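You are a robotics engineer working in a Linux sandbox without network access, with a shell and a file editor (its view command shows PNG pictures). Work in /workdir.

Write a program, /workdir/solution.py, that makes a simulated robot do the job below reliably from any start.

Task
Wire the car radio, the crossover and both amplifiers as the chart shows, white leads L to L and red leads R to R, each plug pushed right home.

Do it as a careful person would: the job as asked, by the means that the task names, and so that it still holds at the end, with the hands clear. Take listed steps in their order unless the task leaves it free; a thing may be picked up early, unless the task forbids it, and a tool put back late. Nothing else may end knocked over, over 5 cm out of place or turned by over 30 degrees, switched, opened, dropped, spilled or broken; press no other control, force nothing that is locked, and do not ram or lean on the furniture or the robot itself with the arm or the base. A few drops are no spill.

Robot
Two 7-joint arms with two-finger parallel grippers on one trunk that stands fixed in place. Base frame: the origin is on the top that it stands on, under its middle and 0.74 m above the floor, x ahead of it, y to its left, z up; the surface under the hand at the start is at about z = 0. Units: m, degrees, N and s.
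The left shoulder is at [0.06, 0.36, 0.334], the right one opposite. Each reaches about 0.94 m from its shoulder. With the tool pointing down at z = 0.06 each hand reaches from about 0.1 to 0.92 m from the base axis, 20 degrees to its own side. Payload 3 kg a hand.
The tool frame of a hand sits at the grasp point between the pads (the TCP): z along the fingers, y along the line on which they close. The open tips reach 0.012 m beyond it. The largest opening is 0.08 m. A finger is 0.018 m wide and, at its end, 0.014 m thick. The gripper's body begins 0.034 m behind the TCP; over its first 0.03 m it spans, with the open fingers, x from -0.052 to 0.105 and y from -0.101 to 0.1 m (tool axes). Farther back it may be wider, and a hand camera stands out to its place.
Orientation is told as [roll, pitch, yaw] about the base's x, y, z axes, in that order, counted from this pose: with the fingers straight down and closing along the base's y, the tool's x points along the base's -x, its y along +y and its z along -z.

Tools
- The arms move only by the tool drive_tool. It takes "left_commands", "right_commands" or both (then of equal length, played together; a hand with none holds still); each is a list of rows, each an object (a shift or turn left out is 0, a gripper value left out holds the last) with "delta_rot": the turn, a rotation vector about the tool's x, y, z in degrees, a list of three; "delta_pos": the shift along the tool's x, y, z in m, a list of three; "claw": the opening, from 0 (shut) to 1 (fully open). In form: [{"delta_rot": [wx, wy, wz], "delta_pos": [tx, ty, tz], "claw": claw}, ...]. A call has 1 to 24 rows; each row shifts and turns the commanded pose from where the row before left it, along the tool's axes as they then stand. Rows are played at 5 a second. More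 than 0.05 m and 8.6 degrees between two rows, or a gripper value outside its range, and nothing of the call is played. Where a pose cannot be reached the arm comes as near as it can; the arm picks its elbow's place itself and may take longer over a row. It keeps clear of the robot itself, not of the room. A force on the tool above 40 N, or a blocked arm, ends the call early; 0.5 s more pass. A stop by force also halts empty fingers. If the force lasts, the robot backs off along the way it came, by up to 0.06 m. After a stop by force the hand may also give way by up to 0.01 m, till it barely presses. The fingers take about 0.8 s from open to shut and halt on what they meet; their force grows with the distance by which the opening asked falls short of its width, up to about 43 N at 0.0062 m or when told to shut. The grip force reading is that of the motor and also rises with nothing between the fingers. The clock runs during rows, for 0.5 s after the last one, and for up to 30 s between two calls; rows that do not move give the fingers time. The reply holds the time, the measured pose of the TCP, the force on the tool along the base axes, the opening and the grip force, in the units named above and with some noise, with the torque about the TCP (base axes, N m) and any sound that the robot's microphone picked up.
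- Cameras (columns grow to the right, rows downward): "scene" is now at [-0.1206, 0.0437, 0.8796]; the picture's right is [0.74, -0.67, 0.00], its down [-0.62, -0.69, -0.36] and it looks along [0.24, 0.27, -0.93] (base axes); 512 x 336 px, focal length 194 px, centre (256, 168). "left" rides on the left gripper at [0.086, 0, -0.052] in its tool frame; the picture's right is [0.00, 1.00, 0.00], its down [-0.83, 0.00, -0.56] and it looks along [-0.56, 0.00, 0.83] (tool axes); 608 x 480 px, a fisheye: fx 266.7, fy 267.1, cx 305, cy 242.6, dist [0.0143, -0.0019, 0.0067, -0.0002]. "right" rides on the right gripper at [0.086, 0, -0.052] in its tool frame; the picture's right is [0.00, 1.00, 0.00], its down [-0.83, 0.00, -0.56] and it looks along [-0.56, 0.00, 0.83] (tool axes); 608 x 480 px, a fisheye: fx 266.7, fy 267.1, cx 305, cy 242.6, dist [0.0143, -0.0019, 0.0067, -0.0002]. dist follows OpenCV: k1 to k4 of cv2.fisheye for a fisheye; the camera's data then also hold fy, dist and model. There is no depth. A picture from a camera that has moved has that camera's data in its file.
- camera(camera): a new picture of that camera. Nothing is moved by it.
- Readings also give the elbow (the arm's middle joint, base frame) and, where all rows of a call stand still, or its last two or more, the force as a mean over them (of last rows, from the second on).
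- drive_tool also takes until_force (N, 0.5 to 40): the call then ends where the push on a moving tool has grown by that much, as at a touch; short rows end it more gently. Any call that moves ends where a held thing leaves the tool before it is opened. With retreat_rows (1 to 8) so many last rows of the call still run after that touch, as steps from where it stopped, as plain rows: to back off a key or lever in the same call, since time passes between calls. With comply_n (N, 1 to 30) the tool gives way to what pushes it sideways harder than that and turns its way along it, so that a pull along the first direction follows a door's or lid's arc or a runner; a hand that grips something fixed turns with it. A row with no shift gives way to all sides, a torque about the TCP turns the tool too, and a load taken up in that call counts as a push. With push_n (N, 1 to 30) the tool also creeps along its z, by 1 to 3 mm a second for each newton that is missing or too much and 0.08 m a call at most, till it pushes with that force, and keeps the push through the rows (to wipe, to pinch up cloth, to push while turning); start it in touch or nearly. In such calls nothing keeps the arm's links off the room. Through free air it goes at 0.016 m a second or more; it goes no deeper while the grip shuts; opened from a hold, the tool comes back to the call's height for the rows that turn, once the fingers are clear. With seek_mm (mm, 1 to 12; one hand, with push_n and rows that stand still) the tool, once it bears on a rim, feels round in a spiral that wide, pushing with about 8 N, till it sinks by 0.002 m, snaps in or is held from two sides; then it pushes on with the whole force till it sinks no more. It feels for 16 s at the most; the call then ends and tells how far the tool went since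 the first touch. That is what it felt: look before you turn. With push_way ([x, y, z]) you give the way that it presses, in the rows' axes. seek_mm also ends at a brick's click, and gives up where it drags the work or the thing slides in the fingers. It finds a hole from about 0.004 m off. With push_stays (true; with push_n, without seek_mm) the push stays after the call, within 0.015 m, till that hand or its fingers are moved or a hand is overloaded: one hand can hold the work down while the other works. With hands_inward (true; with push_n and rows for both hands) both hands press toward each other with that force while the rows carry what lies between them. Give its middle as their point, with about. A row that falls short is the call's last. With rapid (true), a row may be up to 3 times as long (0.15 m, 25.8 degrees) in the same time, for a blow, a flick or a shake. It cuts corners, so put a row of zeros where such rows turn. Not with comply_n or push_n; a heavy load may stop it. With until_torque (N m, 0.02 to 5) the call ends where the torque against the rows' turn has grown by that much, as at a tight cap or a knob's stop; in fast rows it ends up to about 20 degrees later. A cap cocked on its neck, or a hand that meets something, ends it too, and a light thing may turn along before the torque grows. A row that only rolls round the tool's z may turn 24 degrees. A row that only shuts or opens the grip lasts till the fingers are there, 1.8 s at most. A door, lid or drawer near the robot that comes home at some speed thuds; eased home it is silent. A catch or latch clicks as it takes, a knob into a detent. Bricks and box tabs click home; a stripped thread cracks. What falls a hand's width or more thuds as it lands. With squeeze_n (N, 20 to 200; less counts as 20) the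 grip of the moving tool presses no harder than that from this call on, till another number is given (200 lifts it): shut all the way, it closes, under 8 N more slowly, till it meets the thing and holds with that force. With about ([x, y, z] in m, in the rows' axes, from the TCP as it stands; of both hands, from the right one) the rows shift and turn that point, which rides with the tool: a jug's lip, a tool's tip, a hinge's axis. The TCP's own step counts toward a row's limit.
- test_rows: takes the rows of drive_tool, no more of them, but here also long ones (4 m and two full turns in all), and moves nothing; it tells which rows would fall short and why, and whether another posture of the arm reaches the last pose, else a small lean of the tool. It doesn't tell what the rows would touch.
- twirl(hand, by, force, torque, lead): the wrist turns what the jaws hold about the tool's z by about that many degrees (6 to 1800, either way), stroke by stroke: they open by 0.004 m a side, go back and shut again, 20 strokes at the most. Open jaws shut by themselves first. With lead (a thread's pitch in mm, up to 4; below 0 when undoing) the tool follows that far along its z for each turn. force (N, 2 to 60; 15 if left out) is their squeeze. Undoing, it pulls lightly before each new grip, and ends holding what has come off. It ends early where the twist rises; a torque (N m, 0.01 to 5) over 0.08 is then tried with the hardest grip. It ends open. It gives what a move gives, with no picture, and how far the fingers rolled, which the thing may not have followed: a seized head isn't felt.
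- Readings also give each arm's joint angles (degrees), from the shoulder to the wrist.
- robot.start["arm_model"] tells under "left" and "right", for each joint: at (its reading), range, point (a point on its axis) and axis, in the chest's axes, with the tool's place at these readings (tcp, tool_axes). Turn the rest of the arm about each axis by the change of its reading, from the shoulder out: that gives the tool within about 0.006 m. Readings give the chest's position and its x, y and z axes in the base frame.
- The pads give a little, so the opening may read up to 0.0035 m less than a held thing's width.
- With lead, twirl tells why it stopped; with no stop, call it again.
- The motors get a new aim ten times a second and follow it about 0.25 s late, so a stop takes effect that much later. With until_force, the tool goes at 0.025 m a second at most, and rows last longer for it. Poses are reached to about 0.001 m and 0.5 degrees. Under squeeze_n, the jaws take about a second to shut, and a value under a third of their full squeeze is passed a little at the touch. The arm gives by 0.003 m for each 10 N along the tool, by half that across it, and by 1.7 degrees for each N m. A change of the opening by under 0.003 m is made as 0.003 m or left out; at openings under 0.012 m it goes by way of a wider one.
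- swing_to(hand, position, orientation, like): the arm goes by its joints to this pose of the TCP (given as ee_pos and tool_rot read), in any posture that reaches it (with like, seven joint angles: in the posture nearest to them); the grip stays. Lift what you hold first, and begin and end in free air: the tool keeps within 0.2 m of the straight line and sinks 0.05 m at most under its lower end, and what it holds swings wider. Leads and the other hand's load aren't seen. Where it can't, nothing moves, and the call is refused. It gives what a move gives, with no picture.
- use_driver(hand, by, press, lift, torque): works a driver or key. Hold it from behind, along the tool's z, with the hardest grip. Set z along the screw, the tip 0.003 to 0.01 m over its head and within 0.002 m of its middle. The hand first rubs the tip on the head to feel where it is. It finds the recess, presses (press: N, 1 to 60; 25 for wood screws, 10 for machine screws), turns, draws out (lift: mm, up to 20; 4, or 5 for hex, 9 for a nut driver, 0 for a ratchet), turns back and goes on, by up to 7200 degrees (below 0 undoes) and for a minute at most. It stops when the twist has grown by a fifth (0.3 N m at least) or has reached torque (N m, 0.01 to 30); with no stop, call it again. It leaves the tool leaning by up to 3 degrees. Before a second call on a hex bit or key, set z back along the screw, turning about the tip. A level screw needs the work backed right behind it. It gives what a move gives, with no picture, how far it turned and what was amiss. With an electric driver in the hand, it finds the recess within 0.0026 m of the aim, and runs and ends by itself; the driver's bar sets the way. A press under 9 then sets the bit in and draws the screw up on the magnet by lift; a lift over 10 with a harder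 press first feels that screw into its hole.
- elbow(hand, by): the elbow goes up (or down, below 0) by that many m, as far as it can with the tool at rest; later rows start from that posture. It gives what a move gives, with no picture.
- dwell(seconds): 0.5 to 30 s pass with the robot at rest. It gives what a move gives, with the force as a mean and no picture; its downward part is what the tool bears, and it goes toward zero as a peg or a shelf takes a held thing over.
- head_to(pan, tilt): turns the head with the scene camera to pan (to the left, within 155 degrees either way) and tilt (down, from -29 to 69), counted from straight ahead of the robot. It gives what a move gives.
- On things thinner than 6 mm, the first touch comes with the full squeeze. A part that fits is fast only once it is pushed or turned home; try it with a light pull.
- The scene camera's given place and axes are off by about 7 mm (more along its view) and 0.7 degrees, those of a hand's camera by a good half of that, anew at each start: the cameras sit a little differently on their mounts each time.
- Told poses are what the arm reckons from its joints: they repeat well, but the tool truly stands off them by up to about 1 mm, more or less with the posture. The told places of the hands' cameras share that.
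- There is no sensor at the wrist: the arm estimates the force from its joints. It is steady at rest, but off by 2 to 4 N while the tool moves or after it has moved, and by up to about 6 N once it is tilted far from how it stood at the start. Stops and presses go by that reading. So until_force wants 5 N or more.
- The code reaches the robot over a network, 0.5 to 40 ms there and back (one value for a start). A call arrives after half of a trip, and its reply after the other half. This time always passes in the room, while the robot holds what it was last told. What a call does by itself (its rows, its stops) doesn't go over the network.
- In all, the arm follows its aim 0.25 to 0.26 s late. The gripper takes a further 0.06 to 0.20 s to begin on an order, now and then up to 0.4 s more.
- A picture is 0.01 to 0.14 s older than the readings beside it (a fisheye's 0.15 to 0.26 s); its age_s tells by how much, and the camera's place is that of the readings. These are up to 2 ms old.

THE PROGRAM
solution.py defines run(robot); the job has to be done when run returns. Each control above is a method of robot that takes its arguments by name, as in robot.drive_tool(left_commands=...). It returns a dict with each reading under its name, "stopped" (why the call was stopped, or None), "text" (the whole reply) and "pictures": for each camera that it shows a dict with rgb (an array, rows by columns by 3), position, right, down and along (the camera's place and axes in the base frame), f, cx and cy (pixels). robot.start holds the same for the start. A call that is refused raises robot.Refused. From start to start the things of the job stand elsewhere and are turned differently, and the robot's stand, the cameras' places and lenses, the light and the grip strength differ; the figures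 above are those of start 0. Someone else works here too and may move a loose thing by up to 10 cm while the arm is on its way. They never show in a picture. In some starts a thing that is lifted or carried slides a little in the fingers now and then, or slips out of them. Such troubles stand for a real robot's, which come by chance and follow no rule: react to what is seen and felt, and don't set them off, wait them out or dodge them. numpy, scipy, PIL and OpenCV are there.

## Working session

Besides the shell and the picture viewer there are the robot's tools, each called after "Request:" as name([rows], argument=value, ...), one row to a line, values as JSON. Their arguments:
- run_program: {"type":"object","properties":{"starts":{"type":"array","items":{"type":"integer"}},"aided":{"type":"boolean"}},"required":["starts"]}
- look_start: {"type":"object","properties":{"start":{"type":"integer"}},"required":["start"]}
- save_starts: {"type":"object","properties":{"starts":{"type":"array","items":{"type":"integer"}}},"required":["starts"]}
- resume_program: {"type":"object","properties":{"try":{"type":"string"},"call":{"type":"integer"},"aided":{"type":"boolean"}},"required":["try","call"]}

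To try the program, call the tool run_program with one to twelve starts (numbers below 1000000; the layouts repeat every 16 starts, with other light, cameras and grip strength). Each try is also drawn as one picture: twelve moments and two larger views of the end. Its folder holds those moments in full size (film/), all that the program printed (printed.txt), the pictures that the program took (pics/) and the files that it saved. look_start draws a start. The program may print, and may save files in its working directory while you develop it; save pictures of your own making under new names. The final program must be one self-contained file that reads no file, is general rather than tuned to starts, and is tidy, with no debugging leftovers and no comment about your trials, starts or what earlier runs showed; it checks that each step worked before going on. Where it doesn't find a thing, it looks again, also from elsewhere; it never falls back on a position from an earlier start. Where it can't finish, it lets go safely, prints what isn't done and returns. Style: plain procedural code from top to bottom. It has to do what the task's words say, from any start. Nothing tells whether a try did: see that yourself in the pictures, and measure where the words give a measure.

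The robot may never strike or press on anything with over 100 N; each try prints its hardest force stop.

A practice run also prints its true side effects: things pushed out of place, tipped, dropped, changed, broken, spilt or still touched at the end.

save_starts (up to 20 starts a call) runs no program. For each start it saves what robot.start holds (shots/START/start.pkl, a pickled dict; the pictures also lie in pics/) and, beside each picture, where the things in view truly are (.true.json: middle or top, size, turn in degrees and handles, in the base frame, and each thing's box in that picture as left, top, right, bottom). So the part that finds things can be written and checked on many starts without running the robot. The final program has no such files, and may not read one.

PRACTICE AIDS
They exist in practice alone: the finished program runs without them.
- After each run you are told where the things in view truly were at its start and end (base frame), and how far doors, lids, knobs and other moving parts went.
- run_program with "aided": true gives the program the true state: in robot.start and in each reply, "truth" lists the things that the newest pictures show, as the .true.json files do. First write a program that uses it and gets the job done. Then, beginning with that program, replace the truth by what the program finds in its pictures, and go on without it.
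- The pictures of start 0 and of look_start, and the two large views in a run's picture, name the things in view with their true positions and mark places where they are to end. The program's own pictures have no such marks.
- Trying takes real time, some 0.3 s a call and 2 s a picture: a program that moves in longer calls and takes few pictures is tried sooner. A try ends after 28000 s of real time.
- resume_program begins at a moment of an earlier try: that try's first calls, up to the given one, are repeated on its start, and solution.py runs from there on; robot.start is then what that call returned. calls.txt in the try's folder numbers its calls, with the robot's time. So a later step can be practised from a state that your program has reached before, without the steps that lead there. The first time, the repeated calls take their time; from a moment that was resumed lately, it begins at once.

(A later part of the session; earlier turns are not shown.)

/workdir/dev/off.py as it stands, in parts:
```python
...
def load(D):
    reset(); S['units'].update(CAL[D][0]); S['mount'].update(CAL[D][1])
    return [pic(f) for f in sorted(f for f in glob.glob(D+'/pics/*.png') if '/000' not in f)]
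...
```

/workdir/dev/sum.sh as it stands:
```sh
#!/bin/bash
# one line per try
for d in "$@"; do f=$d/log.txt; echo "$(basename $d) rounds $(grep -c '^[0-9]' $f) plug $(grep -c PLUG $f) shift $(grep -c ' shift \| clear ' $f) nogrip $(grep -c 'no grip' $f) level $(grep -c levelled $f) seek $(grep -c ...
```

```bash
cd /workdir; grep -A1 "meet the other" runs/035_start67/log.txt | cut -c1-170 | head -40; grep -B3 -A2 "robot's body" runs/03[45]_*/log.txt | grep -v test_rows | cut -c6-200 | head -30
```

```text
      ! call 240 t=379.4 drive_tool right hand out of reach, approached as far as the arm can: row 3 (row 3: the arm would meet the other arm; short by 0.009 m and 0.0 de
    gaps inr:-0.2 radr:-0.2 
--
      ! call 553 t=None test_rows left hand would fall short: row 7, 8, 9, 10, 11, 12, 13, 14 (row 7: the arm would meet the other arm; short by 0.068 m and 23.0 degrees;
    not in reach left [   0.238   -0.252    0.027    0.       0.    -235.2  ]
      ! call 554 t=None test_rows left hand would fall short: row 7, 8, 9, 10, 11, 12 (row 7: the arm would meet the other arm; short by 0.091 m and 8.0 degrees; another 
    not in reach left [   0.198   -0.222    0.027    0.       0.    -175.2  ]
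      ! call 555 t=None test_rows left hand would fall short: row 6, 7, 8, 9, 10, 11 (row 6: the arm would meet the other arm; short by 0.045 m and 14.0 degrees; another 
    not in reach left [   0.218   -0.209    0.027    0.      -9.    -223.2  ]
      ! call 556 t=None test_rows left hand would fall short: row 7, 8, 10, 11, 12, 13, 14, 15 (row 7: the arm would meet the other arm; short by 0.045 m and 15.0 degrees
    not in reach left [   0.259   -0.284    0.027    0.      12.    -238.2  ]
      ! call 557 t=None test_rows left hand would fall short: row 6, 7, 8, 9, 10, 11 (row 6: the arm would meet the other arm; short by 0.087 m and 6.0 degrees; another p
    not in reach left [   0.126   -0.146    0.027    0.       9.    -163.2  ]
      ! call 559 t=None test_rows right hand would fall short: row 14, 15, 16, 17, 18, 19, 20, 21, 22 (row 14: the arm would meet the other arm; short by 0.083 m and 0.0 
    not in reach right [ 0.372  0.235  0.027  0.     0.    14.2  ]
      ! call 560 t=None test_rows right hand would fall short: row 14, 15, 16, 17, 18, 19, 20, 21, 22 (row 14: the arm would meet the other arm; short by 0.049 m and 0.0 
    not in reach right [  0.372   0.235   0.027   0.      0.    194.2  ]
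      ! call 561 t=None test_rows right hand would fall short: row 12, 13, 14, 15, 18 (row 12: the arm would meet the other arm; short by 0.024 m and 0.0 degrees; no clea
    not in reach right [ 0.323  0.378  0.027  0.     0.    94.2  ]
      ! call 562 t=None test_rows right hand would fall short: row 11, 12, 13, 14, 15 (row 11: the arm would meet the other arm; short by 0.009 m and 2.0 degrees; another
    not in reach right [  0.359   0.096   0.027   0.      0.    211.2  ]
      ! call 563 t=None test_rows right hand would fall short: row 11, 12, 13, 14, 15 (row 11: the arm would meet the other arm; short by 0.012 m and 0.0 degrees; another
    not in reach right [ 0.181  0.107  0.027  0.     0.    91.2  ]
      ! call 564 t=None test_rows left hand would fall short: row 8, 9, 10, 11, 12, 13 (row 8: the arm would meet the other arm; short by 0.055 m and 14.0 degrees; anothe
    not in reach left [   0.253   -0.077    0.027    0.       0.    -112.2  ]
      ! call 565 t=None test_rows left hand would fall short: row 8, 9, 10, 11, 12, 13 (row 8: the arm would meet the other arm; short by 0.071 m and 4.0 degrees; another
    not in reach left [ 0.283 -0.167  0.027  0.     0.     7.8  ]
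      ! call 566 t=None test_rows left hand would fall short: row 8, 10, 11, 12, 13, 14 (row 8: the arm would meet the other arm; short by 0.017 m and 5.0 degrees; anothe
    not in reach left [   0.262    0.139    0.027    0.       0.    -129.2  ]
      ! call 567 t=None test_rows left hand would fall short: row 9, 10, 12, 13, 14, 15, 16, 17 (row 9: the arm would meet the other arm; short by 0.025 m and 7.0 degrees
    not in reach left [   0.271   -0.044    0.027    0.      12.    -133.2  ]
      ! call 568 t=None test_rows left hand would fall short: row 8, 9, 10, 11, 12 (row 8: the arm would meet the other arm; short by 0.026 m and 6.0 degrees; another pos
    not in reach left [  0.201  -0.13    0.027   0.     -9.    -55.2  ]
      ! call 569 t=None test_rows right hand would fall short: row 14, 15, 16, 17, 18, 19, 20, 21 (row 14: the arm would meet the other arm; short by 0.058 m and 0.0 degr
    not in reach right [ 0.316  0.323  0.027  0.    -9.    37.2  ]
      ! call 570 t=None test_rows right hand would fall short: row 14, 15, 16, 17, 18, 19, 20 (row 14: the arm would meet the other arm; short by 0.05 m and 0.0 degrees; 
    not in reach right [  0.316   0.323   0.027   0.      9.    217.2  ]
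      ! call 571 t=None test_rows right hand would fall short: row 13, 14, 15, 16, 17 (row 13: the arm would meet the other arm; short by 0.038 m and 0.0 degrees; another
    not in reach right [ 0.188  0.003  0.027  0.     0.    88.2  ]
      ! call 572 t=None test_rows right hand would fall short: row 14, 15, 16, 17, 18, 19, 20, 21 (row 14: the arm would meet the other arm; short by 0.12 m and 0.0 degre
034_start60/log.txt-    took plug moved by [ 1.   2.7  0.  -1.2] 0.0106
034_start60/log.txt-    push -14.1:0 -12.3:0 -10.6:0 -9.4:2 -7.9:5 -6.8:8 -6.1:10 -5.2:14 -3.0:11 -1.3:11*
034_start60/log.txt-    gaps basr:0.0 lowr:-0.2 higw:-0.2 trew:-0.5 trer:-0.5 higr:0.8 inw:-0.5 radw:1.0
034_start60/log.txt-    not in reach left [   0.061   -0.148    0.012    0.       0.    -279.   ] [   0.358   -0.23     0.027    0.       0.    -219.   ]
034_start60/log.txt-17 t=993 c=584 in=8 left cord b0.19 [0.114, -0.153, 0.012, -110.0] [0.0, 180.0, 0.0, 0.0] cost 2.6 shift bass/white [0.16, 0.0, -200.0] | w22/252 w8/246 w5/246 r12/193 r80/186

034_start62/log.txt-    not in reach left [ 0.095  0.691  0.014  0.     0.    49.2  ] [ 0.32   0.511  0.021  0.     0.    19.2  ]
034_start62/log.txt-    not in reach left [ 0.095  0.691  0.014  0.     0.    49.2  ] [   0.364   -0.154    0.038    0.       0.    -179.891]
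034_start62/log.txt-    not in reach left [   0.097    0.693    0.015    0.      12.    -110.8  ] [ 0.34   0.531  0.021  0.    12.     9.2  ]

035_start65/log.txt-    down -1.2
035_start65/log.txt-    push ('radio', 'red') [-16.8  -0.5   7.5] snap 0.0108
035_start65/log.txt-    gaps higw:-0.5 trew:0.0 higr:-0.5 trer:-0.2 basw:-0.2 loww:-0.2 lowr:0.0 basr:0.8 inw:-0.5 radw:-0.5 radr:-0.8 
035_start65/log.txt-    not in reach right [0.363 0.238 0.038 0.    0.    0.066]
035_start65/log.txt-    not in reach right [  0.363   0.238   0.038   0.      0.    180.066]
035_start65/log.txt-26 t=1535 c=828 in=11 | w17/279 w31/265 w63/265 r9/280 r34/255 r10/255
035_start65/log.txt-    gaps higw:-0.2 trew:0.2 higr:-0.8 trer:-0.2 basw:0.0 loww:-0.8 lowr:-0.5 basr:0.2 inw:-1.0 radw:0.0 radr:0.5 
035_start65/log.txt-27 t=1555 c=842 in=11 right plug b0.00 [0.18, 0.193, 0.014, 209.2] [0.0, 10.0, 0.0, 0.0] cost 0.6 PLUG in/red [0.36, 0.24, 0.07] | w14/286 w32/268 w58/268 r9/300 r36/273 r10/2
035_start65/log.txt-    close [-1.4 -0.7  0.   0. ]
035_start65/log.txt:      ! call 847 t=1564.1 drive_tool right hand out of reach, approached as far as the arm can: row 2 (row 2: the arm would meet the robot's body; short by 0.011 m and 0.0 deg
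035_start65/log.txt:      ! call 848 t=1564.8 drive_tool right hand out of reach, approached as far as the arm can: row 1 (row 1: the arm would meet the robot's body; short by 0.003 m and 0.0 deg
035_start65/log.txt-    down 53.4
035_start65/log.txt-    no grip

035_start66/log.txt-    levelled True 0.0109
035_start66/log.txt-    push ('high', 'white') [-12.8  -0.1   7.9] snap 0.0109
035_start66/log.txt-    gaps lowr:-0.5 basr:0.2 higr:-0.2 trer:-0.2 inw:-0.8 radw:0.5 trew:-0.5 higw:-1.0 
035_start66/log.txt-    not in reach left [ 0.365 -0.318  0.038  0.     0.     0.085]
035_start66/log.txt-18 t=1027 c=620 in=8 right plug b0.00 [0.107, -0.095, 0.015, 124.8] [0.0, 0.0, 12.0, 0.0] cost 1.0 PLUG low/white [0.37, 0.01, 0.05] | w12/188 w11/188 w5/242 r7/241 r9/239 r10
```

Request:
run_program(starts=[68,71,74,75,76,77,78,79])

```text
start 68: the program ran to its end; ended at 1770 s after 992 calls; force stops 1, the hardest at 40 N; side effects: none; picture: runs/036_start68/film.png
truly, at the start (base frame, m): white audio lead middle [0.237, 0.475, 0.003]; white plug middle [0.209, 0.347, 0.006], turned 92.0 degrees; white plug middle [0.253, 0.345, 0.006], turned -17.0 degrees; red audio lead middle [0.343, 0.454, 0.003]; red plug middle [0.341, 0.323, 0.006], turned -159.0 degrees; red plug middle [0.385, 0.33, 0.006], turned -3.0 degrees; white audio lead middle [0.297, 0.183, 0.003]; white plug middle [0.282, 0.053, 0.006], turned -9.0 degrees; white plug middle [0.326, 0.056, 0.006], turned -9.0 degrees; red audio lead middle [0.218, 0.29, 0.003]; red plug middle [0.201, 0.16, 0.006], turned -161.0 degrees; red plug middle [0.245, 0.162, 0.006], turned -14.0 degrees; white audio lead middle [0.205, -0.124, 0.003]; white plug middle [0.164, 0.0, 0.006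], turned 26.0 degrees; red audio lead middle [0.226, -0.053, 0.003]; red plug middle [0.182, 0.071, 0.006], turned -174.0 degrees
truly, at the end (base frame, m): white audio lead middle [0.276, 0.451, 0.025]; white plug middle [0.386, 0.532, 0.032], turned -91.0 degrees; white plug middle [0.386, 0.374, 0.032], turned 90.0 degrees; red audio lead middle [0.262, 0.418, 0.013]; red plug middle [0.386, 0.338, 0.032], turned 80.0 degrees; red plug middle [0.386, 0.496, 0.032], turned 76.0 degrees; white audio lead middle [0.293, 0.047, 0.023]; white plug middle [0.386, 0.21, 0.032], turned -91.0 degrees; white plug middle [0.386, -0.118, 0.032], turned 92.0 degrees; red audio lead middle [0.278, 0.17, 0.015]; red plug middle [0.386, 0.036, 0.032], turned -83.0 degrees; red plug middle [0.386, 0.256, 0.032], turned -89.0 degrees; white audio lead middle [0.298, 0.133, 0.022]; white plug middle [0.386, 0.292, 0.032], turned 91.0 degrees; white plug middle [0.386, 0.072, 0.032], turned 90.0 degrees; red audio lead middle [0.294, 0.019, 0.019]
All six leads are wired and every plug is home.

start 71: the program ran to its end; ended at 1798 s after 923 calls; force stops 1, the hardest at 40 N; side effects: none; picture: runs/036_start71/film.png
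truly, at the start (base frame, m): white audio lead middle [0.337, 0.587, 0.003]; white plug middle [0.305, 0.46, 0.006], turned -17.0 degrees; white plug middle [0.349, 0.456, 0.006], turned -22.0 degrees; red audio lead middle [0.359, 0.498, 0.004]; red plug middle [0.324, 0.375, 0.006], turned -165.0 degrees; red plug middle [0.367, 0.366, 0.006], turned -169.0 degrees; white audio lead middle [0.373, 0.175, 0.004]; white plug middle [0.344, 0.063, 0.006], turned 167.0 degrees; white plug middle [0.382, 0.042, 0.006], turned -30.0 degrees; red audio lead middle [0.263, 0.19, 0.003]; red plug middle [0.22, 0.066, 0.006], turned -177.0 degrees; red plug middle [0.263, 0.059, 0.006], turned -22.0 degrees; white audio lead middle [0.201, -0.085, 0.003]; white plug middle [0.122, 0.019, 0.006], turned 15.0 degrees; white plug middle [0.16, 0.04, 0.006], turned 15.0 degrees; red audio lead middle [0.341, -0.182, 0.003]
truly, at the end (base frame, m): white audio lead middle [0.263, 0.46, 0.014]; white plug middle [0.386, 0.374, 0.032], turned -81.0 degrees; white plug middle [0.386, 0.532, 0.032], turned 59.0 degrees; red audio lead middle [0.263, 0.428, 0.021]; red plug middle [0.385, 0.496, 0.032], turned -89.0 degrees; red plug middle [0.386, 0.338, 0.032], turned -92.0 degrees; white audio lead middle [0.269, 0.174, 0.018]; white plug middle [0.386, 0.072, 0.032], turned 60.0 degrees; white plug middle [0.386, 0.292, 0.032], turned 83.0 degrees; red audio lead middle [0.292, 0.012, 0.014]; red plug middle [0.386, -0.153, 0.032], turned -74.0 degrees; red plug middle [0.386, 0.174, 0.032], turned 56.0 degrees; white audio lead middle [0.292, 0.046, 0.021]; white plug middle [0.386, -0.118, 0.032], turned 81.0 degrees; white plug middle [0.386, 0.21, 0.032], turned 79.0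 degrees; red audio lead middle [0.277, 0.156, 0.02]
All six leads are wired and every plug is home.

start 74: the program ran to its end; ended at 1285 s after 746 calls; force stops 0; side effects: none; picture: runs/036_start74/film.png
truly, at the start (base frame, m): white audio lead middle [0.239, 0.286, 0.003]; white plug middle [0.208, 0.159, 0.006], turned -15.0 degrees; white plug middle [0.252, 0.156, 0.006], turned -16.0 degrees; red audio lead middle [0.367, 0.263, 0.003]; red plug middle [0.346, 0.134, 0.006], turned -167.0 degrees; red plug middle [0.39, 0.134, 0.006], turned -12.0 degrees; white audio lead middle [0.303, 0.092, 0.003]; white plug middle [0.304, -0.04, 0.006], turned 8.0 degrees; white plug middle [0.347, -0.029, 0.006], turned 7.0 degrees; red audio lead middle [0.147, 0.125, 0.003]; white audio lead middle [0.287, -0.253, 0.003]; white plug middle [0.261, -0.128, 0.006], turned -170.0 degrees; white plug middle [0.305, -0.121, 0.006], turned 2.0 degrees; red audio lead middle [0.277, -0.381, 0.004]; red plug middle [0.301, -0.249, 0.006], turned 166.0 degrees; red plug middle [0.342, -0.272, 0.006], turned -25.0 degrees
truly, at the end (base frame, m): white audio lead middle [0.262, 0.255, 0.013]; white plug middle [0.386, 0.174, 0.032], turned 48.0 degrees; white plug middle [0.385, 0.332, 0.032], turned 70.0 degrees; red audio lead middle [0.269, -0.057, 0.017]; red plug middle [0.386, -0.164, 0.032], turned 89.0 degrees; red plug middle [0.386, 0.056, 0.032], turned -166.0 degrees; white audio lead middle [0.293, -0.153, 0.016]; white plug middle [0.386, -0.318, 0.032], turned 51.0 degrees; white plug middle [0.386, 0.01, 0.032], turned -88.0 degrees; red audio lead middle [0.263, 0.223, 0.018]; red plug middle [0.386, 0.296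, 0.032], turned 86.0 degrees; red plug middle [0.386, 0.138, 0.032], turned -95.0 degrees; white audio lead middle [0.27, -0.023, 0.014]; white plug middle [0.386, 0.092, 0.032], turned 93.0 degrees; white plug middle [0.386, -0.128, 0.032], turned 97.0 degrees; red audio lead middle [0.294, -0.189, 0.018]
All six leads are wired and every plug is home.

start 75: the program ran to its end; ended at 1660 s after 939 calls; force stops 0; side effects: none; picture: runs/036_start75/film.png
truly, at the start (base frame, m): white audio lead middle [0.105, 0.12, 0.003]; red audio lead middle [0.352, 0.263, 0.003]; red plug middle [0.286, 0.156, 0.006], turned 155.0 degrees; red plug middle [0.323, 0.132, 0.006], turned -37.0 degrees; white audio lead middle [0.216, 0.076, 0.003]; white plug middle [0.222, -0.055, 0.006], turned 1.0 degrees; white plug middle [0.265, -0.046, 0.006], turned 0.0 degrees; red audio lead middle [0.297, 0.054, 0.003]; red plug middle [0.304, -0.065, 0.006], turned 179.0 degrees; red plug middle [0.347, -0.07, 0.006], turned -13.0 degrees; white audio lead middle [0.322, -0.311, 0.007]; white plug middle [0.263, -0.196, 0.006], turned 14.0 degrees; white plug middle [0.305, -0.182, 0.006], turned 17.0 degrees; red audio lead middle [0.283, -0.403, 0.003]; red plug middle [0.313, -0.276, 0.006], turned 159.0 degrees; red plug middle [0.354, -0.293, 0.006], turned -32.0 degrees
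truly, at the end (base frame, m): white audio lead middle [0.263, 0.205, 0.016]; white plug middle [0.386, 0.124, 0.032], turned -99.0 degrees; white plug middle [0.386, 0.282, 0.032], turned 87.0 degrees; red audio lead middle [0.263, 0.158, 0.015]; red plug middle [0.386, 0.088, 0.032], turned 86.0 degrees; red plug middle [0.386, 0.246, 0.032], turned -87.0 degrees; white audio lead middle [0.323, -0.188, 0.027]; white plug middle [0.386, -0.368, 0.032], turned 89.0 degrees; white plug middle [0.386, -0.04, 0.032], turned -91.0 degrees; red audio lead middle [0.271, -0.112, 0.015]; red plug middle [0.386, -0.214, 0.032], turned -70.0 degrees; red plug middle [0.386, 0.006, 0.032], turned -84.0 degrees; white audio lead middle [0.268, -0.069, 0.015]; white plug middle [0.386, 0.042, 0.031], turned -128.0 degrees; white plug middle [0.386, -0.178, 0.032], turned -97.0 degrees; red audio lead middle [0.295, -0.243, 0.019]
All six leads are wired and every plug is home.

start 76: the program ran to its end; ended at 1766 s after 949 calls; force stops 0; side effects: none; picture: runs/036_start76/film.png
truly, at the start (base frame, m): white audio lead middle [0.244, 0.485, 0.004]; white plug middle [0.185, 0.366, 0.006], turned 159.0 degrees; white plug middle [0.226, 0.358, 0.006], turned 166.0 degrees; red audio lead middle [0.279, 0.496, 0.004]; red plug middle [0.275, 0.369, 0.006], turned 178.0 degrees; red plug middle [0.319, 0.368, 0.006], turned 2.0 degrees; white audio lead middle [0.439, 0.209, 0.045]; white plug middle [0.352, 0.145, 0.006], turned 145.0 degrees; white plug middle [0.386, 0.118, 0.006], turned -52.0 degrees; red audio lead middle [0.199, 0.223, 0.003]; red plug middle [0.176, 0.094, 0.006], turned -32.0 degrees; white audio lead middle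 [0.1, -0.09, 0.003]; white plug middle [0.147, 0.031, 0.006], turned -25.0 degrees; red audio lead middle [0.324, -0.207, 0.003]; red plug middle [0.341, -0.078, 0.006], turned 165.0 degrees; red plug middle [0.383, -0.091, 0.006], turned -28.0 degrees
truly, at the end (base frame, m): white audio lead middle [0.262, 0.447, 0.019]; white plug middle [0.386, 0.374, 0.032], turned 72.0 degrees; white plug middle [0.386, 0.532, 0.032], turned -87.0 degrees; red audio lead middle [0.354, 0.151, 0.011]; red plug middle [0.386, 0.256, 0.032], turned 90.0 degrees; red plug middle [0.386, 0.036, 0.032], turned 89.0 degrees; white audio lead middle [0.445, 0.176, 0.046]; white plug middle [0.365, 0.112, 0.006], turned -24.0 degrees; white plug middle [0.385, 0.113, 0.006], turned 138.0 degrees; red audio lead middle [0.284, 0.407, 0.019]; red plug middle [0.386, 0.338, 0.032], turned 73.0 degrees; red plug middle [0.386, 0.496, 0.032], turned 88.0 degrees; white audio lead middle [0.292, 0.049, 0.016]; white plug middle [0.386, 0.21, 0.032], turned 93.0 degrees; white plug middle [0.386, -0.118, 0.032], turned 91.0 degrees; red audio lead middle [0.301, 0.015, 0.014]
Not done: these sockets are not wired as the chart shows: high white, treble white

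start 77: the program ran to its end; ended at 1400 s after 791 calls; force stops 1, the hardest at 40 N; side effects: none; picture: runs/036_start77/film.png
truly, at the start (base frame, m): white audio lead middle [0.241, 0.505, 0.004]; white plug middle [0.167, 0.399, 0.006], turned -20.0 degrees; white plug middle [0.205, 0.377, 0.006], turned -27.0 degrees; red audio lead middle [0.259, 0.565, 0.005]; red plug middle [0.277, 0.435, 0.006], turned 27.0 degrees; red plug middle [0.32, 0.449, 0.006], turned 14.0 degrees; white audio lead middle [0.258, 0.256, 0.005]; white plug middle [0.29, 0.131, 0.006], turned 27.0 degrees; white plug middle [0.332, 0.147, 0.006], turned 24.0 degrees; red audio lead middle [0.258, 0.2, 0.003]; red plug middle [0.197, 0.084, 0.006], turned -45.0 degrees; red plug middle [0.238, 0.07, 0.006], turned -23.0 degrees; white audio lead middle [0.147, -0.103, 0.003]; red audio lead middle [0.357, -0.113, 0.003]; red plug middle [0.343, 0.016, 0.006], turned 179.0 degrees; red plug middle [0.387, 0.014, 0.006], turned -14.0 degrees
truly, at the end (base frame, m): white audio lead middle [0.279, 0.459, 0.023]; white plug middle [0.386, 0.532, 0.032], turned -90.0 degrees; white plug middle [0.386, 0.374, 0.032], turned -90.0 degrees; red audio lead middle [0.278, 0.448, 0.018]; red plug middle [0.386, 0.338, 0.031], turned 88.0 degrees; red plug middle [0.386, 0.496, 0.032], turned 91.0 degrees; white audio lead middle [0.275, 0.185, 0.024]; white plug middle [0.386, 0.072, 0.032], turned 85.0 degrees; white plug middle [0.386, 0.292, 0.032], turned -86.0 degrees; red audio lead middle [0.269, 0.155, 0.014]; red plug middle [0.386, 0.036, 0.032], turned 86.0 degrees; red plug middle [0.386, 0.256, 0.032], turned -62.0 degrees; white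 audio lead middle [0.292, 0.045, 0.02]; white plug middle [0.386, 0.21, 0.032], turned 94.0 degrees; white plug middle [0.386, -0.118, 0.032], turned 93.0 degrees; red audio lead middle [0.292, 0.009, 0.018]
All six leads are wired and every plug is home.

start 78: the program ran to its end; ended at 1169 s after 660 calls; force stops 1, the hardest at 40 N; side effects: none; picture: runs/036_start78/film.png
truly, at the start (base frame, m): white audio lead middle [0.186, 0.466, 0.003]; white plug middle [0.206, 0.336, 0.006], turned 7.0 degrees; white plug middle [0.247, 0.35, 0.006], turned 6.0 degrees; red audio lead middle [0.375, 0.475, 0.003]; red plug middle [0.337, 0.36, 0.006], turned 159.0 degrees; red plug middle [0.376, 0.34, 0.006], turned -32.0 degrees; white audio lead middle [0.329, 0.175, 0.003]; white plug middle [0.331, 0.044, 0.006], turned -1.0 degrees; white plug middle [0.374, 0.052, 0.006], turned -2.0 degrees; red audio lead middle [0.22, 0.187, 0.003]; red plug middle [0.148, 0.078, 0.006], turned 169.0 degrees; red plug middle [0.188, 0.06, 0.006], turned -36.0 degrees; white audio lead middle [0.326, -0.076, 0.003]; white plug middle [0.236, 0.02, 0.006], turned 5.0 degrees; white plug middle [0.274, 0.043, 0.006], turned 23.0 degrees; red audio lead middle [0.309, -0.171, 0.004]
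truly, at the end (base frame, m): white audio lead middle [0.263, 0.453, 0.015]; white plug middle [0.386, 0.374, 0.032], turned 88.0 degrees; white plug middle [0.386, 0.532, 0.032], turned -75.0 degrees; red audio lead middle [0.268, 0.442, 0.019]; red plug middle [0.386, 0.496, 0.032], turned 92.0 degrees; red plug middle [0.386, 0.338, 0.032], turned -90.0 degrees; white audio lead middle [0.271, 0.193, 0.014]; white plug middle [0.386, 0.072, 0.032], turned -79.0 degrees; white plug middle [0.386, 0.292, 0.032], turned 67.0 degrees; red audio lead middle [0.273, 0.146, 0.016]; red plug middle [0.386, 0.036, 0.032], turned -88.0 degrees; red plug middle [0.386, 0.256, 0.032], turned 91.0 degrees; white audio lead middle [0.342, 0.051, 0.024]; white plug middle [0.386, 0.21, 0.032], turned -98.0 degrees; white plug middle [0.386, -0.118, 0.032], turned -97.0 degrees; red audio lead middle [0.294, 0.009, 0.016]
All six leads are wired and every plug is home.

start 79: the program ran to its end; ended at 1898 s after 1080 calls; force stops 1, the hardest at 40 N; side effects: none; picture: runs/036_start79/film.png
truly, at the start (base frame, m): white audio lead middle [0.176, 0.542, 0.003]; white plug middle [0.22, 0.418, 0.006], turned 18.0 degrees; white plug middle [0.258, 0.44, 0.006], turned 17.0 degrees; red audio lead middle [0.378, 0.557, 0.003]; red plug middle [0.335, 0.446, 0.006], turned 155.0 degrees; red plug middle [0.372, 0.423, 0.006], turned -38.0 degrees; white audio lead middle [0.344, 0.326, 0.004]; white plug middle [0.342, 0.196, 0.006], turned 119.0 degrees; white plug middle [0.387, 0.202, 0.006], turned -13.0 degrees; red audio lead middle [0.335, 0.176, 0.003]; red plug middle [0.319, 0.046, 0.006], turned -160.0 degrees; red plug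 middle [0.363, 0.048, 0.006], turned -14.0 degrees; white audio lead middle [0.139, -0.114, 0.003]; white plug middle [0.187, 0.008, 0.006], turned -43.0 degrees; white plug middle [0.224, -0.015, 0.006], turned -44.0 degrees; red audio lead middle [0.262, -0.168, 0.003]
truly, at the end (base frame, m): white audio lead middle [0.265, 0.46, 0.039]; white plug middle [0.386, 0.374, 0.032], turned -90.0 degrees; white plug middle [0.386, 0.532, 0.032], turned 90.0 degrees; red audio lead middle [0.28, 0.412, 0.028]; red plug middle [0.386, 0.496, 0.031], turned -91.0 degrees; red plug middle [0.386, 0.338, 0.032], turned -91.0 degrees; white audio lead middle [0.271, 0.17, 0.018]; white plug middle [0.386, 0.072, 0.032], turned 82.0 degrees; white plug middle [0.386, 0.292, 0.032], turned -89.0 degrees; red audio lead middle [0.274, 0.156, 0.017]; red plug middle [0.386, 0.036, 0.032], turned -55.0 degrees; red plug middle [0.386, 0.256, 0.032], turned -87.0 degrees; white audio lead middle [0.293, 0.05, 0.019]; white plug middle [0.386, 0.21, 0.032], turned -95.0 degrees; white plug middle [0.386, -0.118, 0.031], turned 106.0 degrees; red audio lead middle [0.294, 0.01, 0.018]
All six leads are wired and every plug is home.
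```

```bash
cd /workdir; dev/sum.sh runs/036_* | cut -c1-150; grep -v "gaps\|test_rows" runs/036_start76/log.txt | cut -c1-200 | tail -75; ls runs/036_start76/round*.png | tail -1
```

```text
036_start68 rounds 30 plug 13 shift 16 nogrip 3 level 2 seek 2 pop 0 thud 0 stop40 1 carry 0 shake 0 mend 0 arm 1 | All six leads are wired and every 
036_start71 rounds 27 plug 13 shift 13 nogrip 0 level 2 seek 2 pop 0 thud 0 stop40 1 carry 0 shake 0 mend 0 arm 0 | All six leads are wired and every 
036_start74 rounds 22 plug 12 shift 10 nogrip 0 level 1 seek 0 pop 0 thud 0 stop40 0 carry 0 shake 0 mend 0 arm 0 | All six leads are wired and every 
036_start75 rounds 28 plug 13 shift 14 nogrip 0 level 2 seek 2 pop 0 thud 0 stop40 0 carry 0 shake 0 mend 0 arm 0 | All six leads are wired and every 
036_start76 rounds 34 plug 11 shift 13 nogrip 2 level 0 seek 2 pop 0 thud 0 stop40 0 carry 2 shake 0 mend 2 arm 0 | Not done: these sockets are not wi
036_start77 rounds 21 plug 13 shift 7 nogrip 0 level 4 seek 2 pop 0 thud 0 stop40 1 carry 0 shake 0 mend 0 arm 0 | All six leads are wired and every p
036_start78 rounds 19 plug 12 shift 6 nogrip 0 level 1 seek 0 pop 0 thud 0 stop40 1 carry 0 shake 0 mend 0 arm 0 | All six leads are wired and every p
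036_start79 rounds 33 plug 13 shift 19 nogrip 2 level 4 seek 2 pop 0 thud 1 stop40 1 carry 0 shake 0 mend 0 arm 1 | All six leads are wired and every 
9 t=552 c=271 in=1 right plug b0.00 [0.255, 0.094, 0.014, 240.2] [0.0, -10.0, 0.0, 0.0] cost 0.8 PLUG treble/red [0.36, 0.04, 0.18] | w5/114 w80/114 w5/114 r19/149 r4/149 r4/156
    close [-1.4 -2.9  0.   1.2]
    down 0.3
    push ('treble', 'red') [-12.5   0.7   7.4] snap 0.011
10 t=618 c=312 in=2 left plug b0.00 [0.262, -0.212, 0.014, -52.2] [-0.004, 0.0, 0.0, 0.0] cost 0.3 PLUG low/red [0.36, 0.17, -0.06] | w4/95 w80/93 w6/93 r60/194 r4/191 r4/191
    close [ 1.4 -0.4  0.   1.2]
    down 0.0
    push ('low', 'red') [-17.    0.2   7.7] snap 0.0108
11 t=691 c=350 in=3 left cord b0.08 [0.308, 0.043, 0.012, -27.0] [0.0, 0.0, 0.0, 0.0] cost 2.3 shift bass/red [0.25, 0.0, -27.0] | w80/93 w5/94 w6/93 r54/127 r6/127 r4/169
    close [0.5 0.9 0.  0. ]
    down 0.3
12 t=730 c=375 in=3 right plug b0.00 [0.326, -0.04, 0.015, 127.0] [0.0, 190.0, 0.0, -2.5] cost 0.7 PLUG bass/red [0.36, -0.15, 179.99] | w5/114 w6/113 w80/113 r61/214 r6/169 r4/169
    close [-2.4  2.8  0.  -1.8]
    down -0.3
    push ('bass', 'red') [-18.5   0.2   8.1] snap 0.0108
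13 t=798 c=412 in=4 right plug b0.00 [0.148, 0.124, 0.014, 58.2] [0.0, 180.0, 0.0, 0.0] cost 0.5 PLUG in/red [0.36, 0.34, 179.94] | w4/115 w6/113 w80/113 r60/215 r6/248 r4/215
    close [-0.7  1.7  0.   0. ]
    down 0.2
    push ('in', 'red') [-17.6   0.5   7.7] snap 0.0108
14 t=866 c=450 in=5 left plug b0.00 [0.22, 0.12, 0.015, -103.2] [0.0, 0.0, 0.0, -2.5] cost 0.5 PLUG radio/red [0.36, 0.5, 0.1] | w4/115 w7/92 w80/92 r59/233 r7/286 r6/233
    close [ 0.  -3.1  0.  -1.2]
    down 0.0
    push ('radio', 'red') [-12.6   0.5   8.4] snap 0.0106
15 t=941 c=488 in=6 left cord b0.30 [0.064, -0.142, 0.012, -107.2] [0.0, 0.0, 0.0, 0.0] cost 2.0 shift bass/white [0.24, -0.21, -77.2] | w5/120 w16/80 w74/80 r61/198 r7/252 r80/198
    close [ 0.  0.  0. -5.]
    down -0.1
16 t=1024 c=514 in=6 left cord b0.11 [0.207, -0.151, 0.012, -99.0] [0.0, 180.0, 0.0, 0.0] cost 2.0 shift low/white [0.12, -0.08, -189.0] | w80/94 w18/101 w5/94 r62/235 r7/289 r61/235
    close [0. 0. 0. 0.]
    down 0.9
17 t=1071 c=539 in=6 right cord b0.08 [0.172, -0.055, 0.012, 36.0] [0.0, 0.0, 0.0, 0.0] cost 2.3 shift bass/white [0.17, 0.08, 6.0] | w17/82 w80/20 w80/20 r63/216 r7/272 r80/216
    close [-0.6  0.8  0.   0. ]
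    down 1.2
18 t=1130 c=566 in=6 right plug b0.00 [0.24, 0.09, 0.014, 1.2] [0.0, 0.0, 0.0, 0.0] cost 0.1 PLUG bass/white [0.36, -0.12, -0.01] | w16/63 w16/83 w80/63 r55/224 r7/272 r80/224
    close [4.2 0.3 0.  0. ]
    down 0.7
    push ('bass', 'white') [-11.6   0.2   8. ] snap 0.0108
19 t=1195 c=606 in=7 left plug b0.00 [0.171, -0.13, 0.014, -151.2] [0.0, 0.0, 0.0, 0.0] cost 0.1 PLUG low/white [0.36, 0.21, -0.06] | w7/92 w80/92 w19/100 r60/219 r8/271 r80/219
    close [-2.7 -2.9  0.   1.8]
    down 1.1
    push ('low', 'white') [-12.8   0.3   7.3] snap 0.0108
20 t=1259 c=643 in=8 left cord b0.21 [0.352, 0.457, 0.012, -176.8] [0.0, -30.0, 0.0, 0.0] cost 3.1 shift in/white [0.1, 0.67, -26.8] | w9/150 w19/80 w80/80 r61/218 r8/271 r80/218
    close [ 0.5 -0.8  0.   0. ]
    down 3.4
    no grip
21 t=1299 c=665 in=8 left cord b0.19 [0.339, 0.447, 0.014, 0.2] [0.0, 150.0, 9.0, 0.0] cost 4.6 shift in/white [0.14, 0.68, 150.2] | w8/191 w19/100 w80/100 r60/219 r7/272 r80/219
    close [ -0.8   1.3   0.  -10. ]
    down 3.3
    no grip
22 t=1331 c=687 in=8 left cord b0.21 [0.355, 0.458, 0.012, 4.2] [0.0, 150.0, 0.0, 0.0] cost 4.0 shift in/white [0.1, 0.67, 154.2] | w8/191 w80/102 w17/102 r63/216 r7/272 r80/216
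    close [-0.3  0.4  0.   0. ]
    down 0.0
23 t=1401 c=713 in=8 left plug b0.00 [0.288, 0.64, 0.014, -10.8] [0.0, 0.0, 0.0, 0.0] cost 0.0 PLUG in/white [0.36, 0.37, -0.06] | w10/189 w5/94 w80/94 r60/219 r8/271 r80/219
    close [2.4 1.4 0.  4.2]
    down 0.3
    push ('in', 'white') [-13.1   0.6   7.5] snap 0.0108
24 t=1466 c=752 in=9 left plug b0.00 [0.318, 0.598, 0.013, 36.0] [0.0, 0.0, 0.0, 0.0] cost 0.1 PLUG radio/white [0.36, 0.53, 0.1] | w8/191 w7/92 w80/92 r61/285 r7/290 r13/285
    close [ 0.3  1.4  0.  -1.8]
    down -0.2
    push ('radio', 'white') [-12.9   0.5   7. ] snap 0.0112
25 t=1521 c=789 in=10 | w8/191 w9/170 w80/170 r62/284 r7/289 r13/284
26 t=1545 c=802 in=10 | w9/190 w9/190 w80/190 r60/219 r8/271 r80/219
27 t=1565 c=815 in=10 | w8/191 w8/191 w80/191 r59/286 r7/292 r13/286
    down 0.2
    seek ('high', 'red') [-18.9   0.2   6.3]  0.0112
    put right ('high', 'red') [('high', 'red'), ('low', 'white')] []
28 t=1603 c=843 in=10 | w10/189 w8/191 w80/189 r60/242 r8/291 r56/242
29 t=1626 c=856 in=10 | w9/171 w8/191 w80/171 r60/219 r7/272 r80/219
    down -0.3
    seek ('low', 'white') [-18.2  -0.    6.1]  0.0112
    put right ('low', 'white') [('low', 'white')] []
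30 t=1664 c=884 in=10 | w8/191 w9/190 w80/190 r62/244 r7/289 r52/244
31 t=1685 c=897 in=10 | w8/191 w9/190 w80/190 r61/246 r8/290 r52/246
32 t=1705 c=910 in=10 | w8/191 w8/191 w80/191 r62/217 r8/271 r80/217
33 t=1725 c=923 in=10 | w8/191 w8/191 w80/191 r61/285 r8/289 r12/285
34 t=1745 c=936 in=10 | w8/191 w8/191 w80/191 r62/235 r7/289 r62/235
runs/036_start76/round34.png
```

```bash
cd /workdir; grep -v "gaps\|test_rows" runs/036_start76/log.txt | cut -c1-220 | head -32; cat dev/rounds.py; grep -h -B3 -A2 "ARM PRESS" runs/036_*/log.txt | cut -c1-330
```

```text
1 t=59 c=45 in=0 left cord b0.27 [0.28, -0.278, 0.012, -87.2] [0.0, 0.0, 0.0, 0.0] cost 1.9 shift bass/red [0.16, -0.18, -87.2] | w80/74 w5/74 w5/74 r5/149 r5/149 r3/150
    close [2.  0.1 0.  5. ]
    down 0.0
      ! call 52 t=80.6 drive_tool left hand out of reach, approached as far as the arm can: row 6 (row 6: the arm would meet the other arm; short by 0.036 m and 0.0 degrees)
    carry ended None [  0.282  -0.277   0.233   0.      0.    -82.2  ] 0.0031
2 t=118 c=73 in=0 right plug b0.00 [0.319, 0.369, 0.015, 94.8] [0.0, 180.0, 0.0, -2.5] cost 2.2 shift radio/red [0.28, 0.11, 94.8] | w5/114 w6/113 w80/113 r6/169 r5/170 r4/169
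    close [-0.4  2.   0.   3. ]
    down -0.6
    not in reach right [  0.296   0.292   0.027   0.      0.    228.8  ]
    not in reach right [  0.257   0.345   0.027   0.      0.    138.8  ]
3 t=172 c=101 in=0 left cord b0.15 [0.337, 0.388, 0.014, -17.2] [0.0, 195.0, 9.0, 0.0] cost 3.4 shift in/red [0.34, 0.32, 12.8] | w5/114 w7/92 w80/92 r4/169 r5/169 r4/170
    close [ 0.8  1.3  0.  -5. ]
    down 0.1
4 t=234 c=128 in=0 right cord b0.31 [0.355, 0.319, 0.012, -8.8] [0.0, 0.0, 0.0, 0.0] cost 2.6 shift radio/red [0.3, 0.37, 21.2] | w5/114 w7/92 w80/92 r4/117 r4/117 r4/170
    close [0.2 1.  0.  5. ]
    down 0.3
      ! call 140 t=291.3 drive_tool right hand out of reach, approached as far as the arm can: row 2 (row 2: the arm would meet the other arm; short by 0.03 m and 0.0 degrees)
    not in reach right [  0.311   0.38    0.027   0.      0.    228.   ]
    not in reach right [ 0.311  0.38   0.027  0.     0.    48.   ]
5 t=312 c=156 in=0 right cord b0.07 [0.248, 0.29, 0.012, 102.0] [0.0, 195.0, 0.0, 0.0] cost 3.6 shift in/red [0.28, 0.29, 102.0] | w5/114 w80/111 w8/111 r5/170 r4/170 r4/170
    close [-1.   0.1  0.   0. ]
    down 0.8
6 t=362 c=182 in=0 right cord b0.35 [0.31, 0.309, 0.012, 42.0] [0.0, -30.0, 0.0, 0.0] cost 4.8 clear in/red [0.31, 0.26, 42.0] | w4/115 w80/111 w8/111 r4/109 r5/109 r4/170
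    close [-0.5  0.2  0.   0. ]
    down 0.1
7 t=447 c=208 in=0 left plug b0.00 [0.323, 0.039, 0.015, -85.8] [0.0, 0.0, 0.0, 2.5] cost 0.3 PLUG high/red [0.36, 0.26, -0.06] | w5/114 w80/112 w7/112 r4/126 r12/126 r4/162
    close [ 2.  -2.7  0.  -1.2]
    down 0.2
    push ('high', 'red') [-13.    0.3   8.2] snap 0.0108
8 t=502 c=245 in=1 right plug b0.00 [0.252, 0.106, 0.014, 250.8] [0.0, 0.0, 0.0, 0.0] cost 0.3 PLUG treble/red [0.36, 0.04, 0.18] | w5/114 w6/113 w80/113 r26/114 r5/114 r4/149
    close [-1.4 -1.7  0.   1.2]
    down 0.3
import sys,cv2,numpy as np
# rounds.py dir y0 y1 scale cols rounds...
D,y0,y1,sc,cols=sys.argv[1],int(sys.argv[2]),int(sys.argv[3]),float(sys.argv[4]),int(sys.argv[5])
ims=[]
for r in sys.argv[6:]:
    im=cv2.imread(f'{D}/round{int(r):02d}.png')[:,y0:y1].copy()
    if y0>0: im[:24]=im[24:48]; cv2.putText(im,r,(5,20),0,0.7,(0,255,255),2)
    ims.append(cv2.resize(im,None,fx=sc,fy=sc,interpolation=cv2.INTER_AREA if sc<1 else cv2.INTER_CUBIC))
h,w=ims[0].shape[:2]; M=np.zeros(((len(ims)+cols-1)//cols*h,cols*w,3),np.uint8)
for k,i in enumerate(ims): M[k//cols*h:k//cols*h+h,k%cols*w:k%cols*w+w]=i
cv2.imwrite('tmp/a.png',M)
25 t=1414 c=816 in=9 right plug b0.00 [0.097, -0.024, 0.015, 153.0] [0.0, 0.0, -9.0, 0.0] cost 0.7 PLUG high/white [0.36, 0.29, 0.09] | w9/246 w8/164 w6/164 r8/339 r10/339 r10/339
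    close [-3.6  1.3  0.   0. ]
    down 0.5
      ! call 822 t=1427.1 drive_tool ARM PRESS 36 [0.35, 0.6744, 0.2599] [0.0951, -0.0233, 0.0143] [-46.2, -6.8, 4.1, 135.9, -14.1, 66.6, -34.8] [53.9, 22.0, 31.1, 162.6, 31.6, -5.5, -101.0]
      ! call 822 t=1427.1 drive_tool stopped in row 1 (right hand): the arm was blocked (forearm on the robot's body); the commanded pose is now the measured one
    push ('high', 'white') [-13.3  -0.7   8.3] snap 0.0108
--
      ! call 621 t=1073.7 drive_tool right hand out of reach, approached as far as the arm can: row 3 (row 3: the arm would meet the other arm; short by 0.034 m and 2.0 degrees)
      ! swing_to refused it found no way there; nothing moved
      ! call 624 t=1075.7 drive_tool right hand out of reach, approached as far as the arm can: row 1 (row 1: the arm would meet the other arm; short by 0.03 m and 1.0 degrees)
      ! call 631 t=1083.8 swing_to ARM PRESS 43 [0.3384, 0.6181, 0.1552] [0.3496, -0.0903, 0.26] [28.8, 42.9, -81.6, 133.6, 48.4, 89.8, 26.0] [50.1, -12.0, -12.0, 141.1, 10.6, 66.7, 33.3]
      ! call 631 t=1083.8 swing_to stopped (left hand): the arm was blocked (hand on something outside); the commanded pose is now the measured one
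    gaps higr:-1.0 trer:-1.8 trew:-2.5 higw:-0.8 lowr:-0.5 basr:-0.8 loww:-2.5 basw:-0.5 
```

```bash
cd /workdir; python3 - <<'E'
import pickle,cv2,numpy as np
T=[]
for n in (1,5,9,34):
    st=pickle.load(open('runs/036_start76/state%02d.pkl'%n,'rb'))
    im=st['pictures'][1]['rgb'][::-1,::-1][60:330,100:500]
    T.append(cv2.resize(np.uint8(255*(im/255.)**0.7),None,fx=2,fy=2,interpolation=cv2.INTER_CUBIC))
cv2.imwrite('tmp/a.png',np.vstack([np.hstack(T[:2]),np.hstack(T[2:])])[...,::-1])
E
```

```text
(no output)
```

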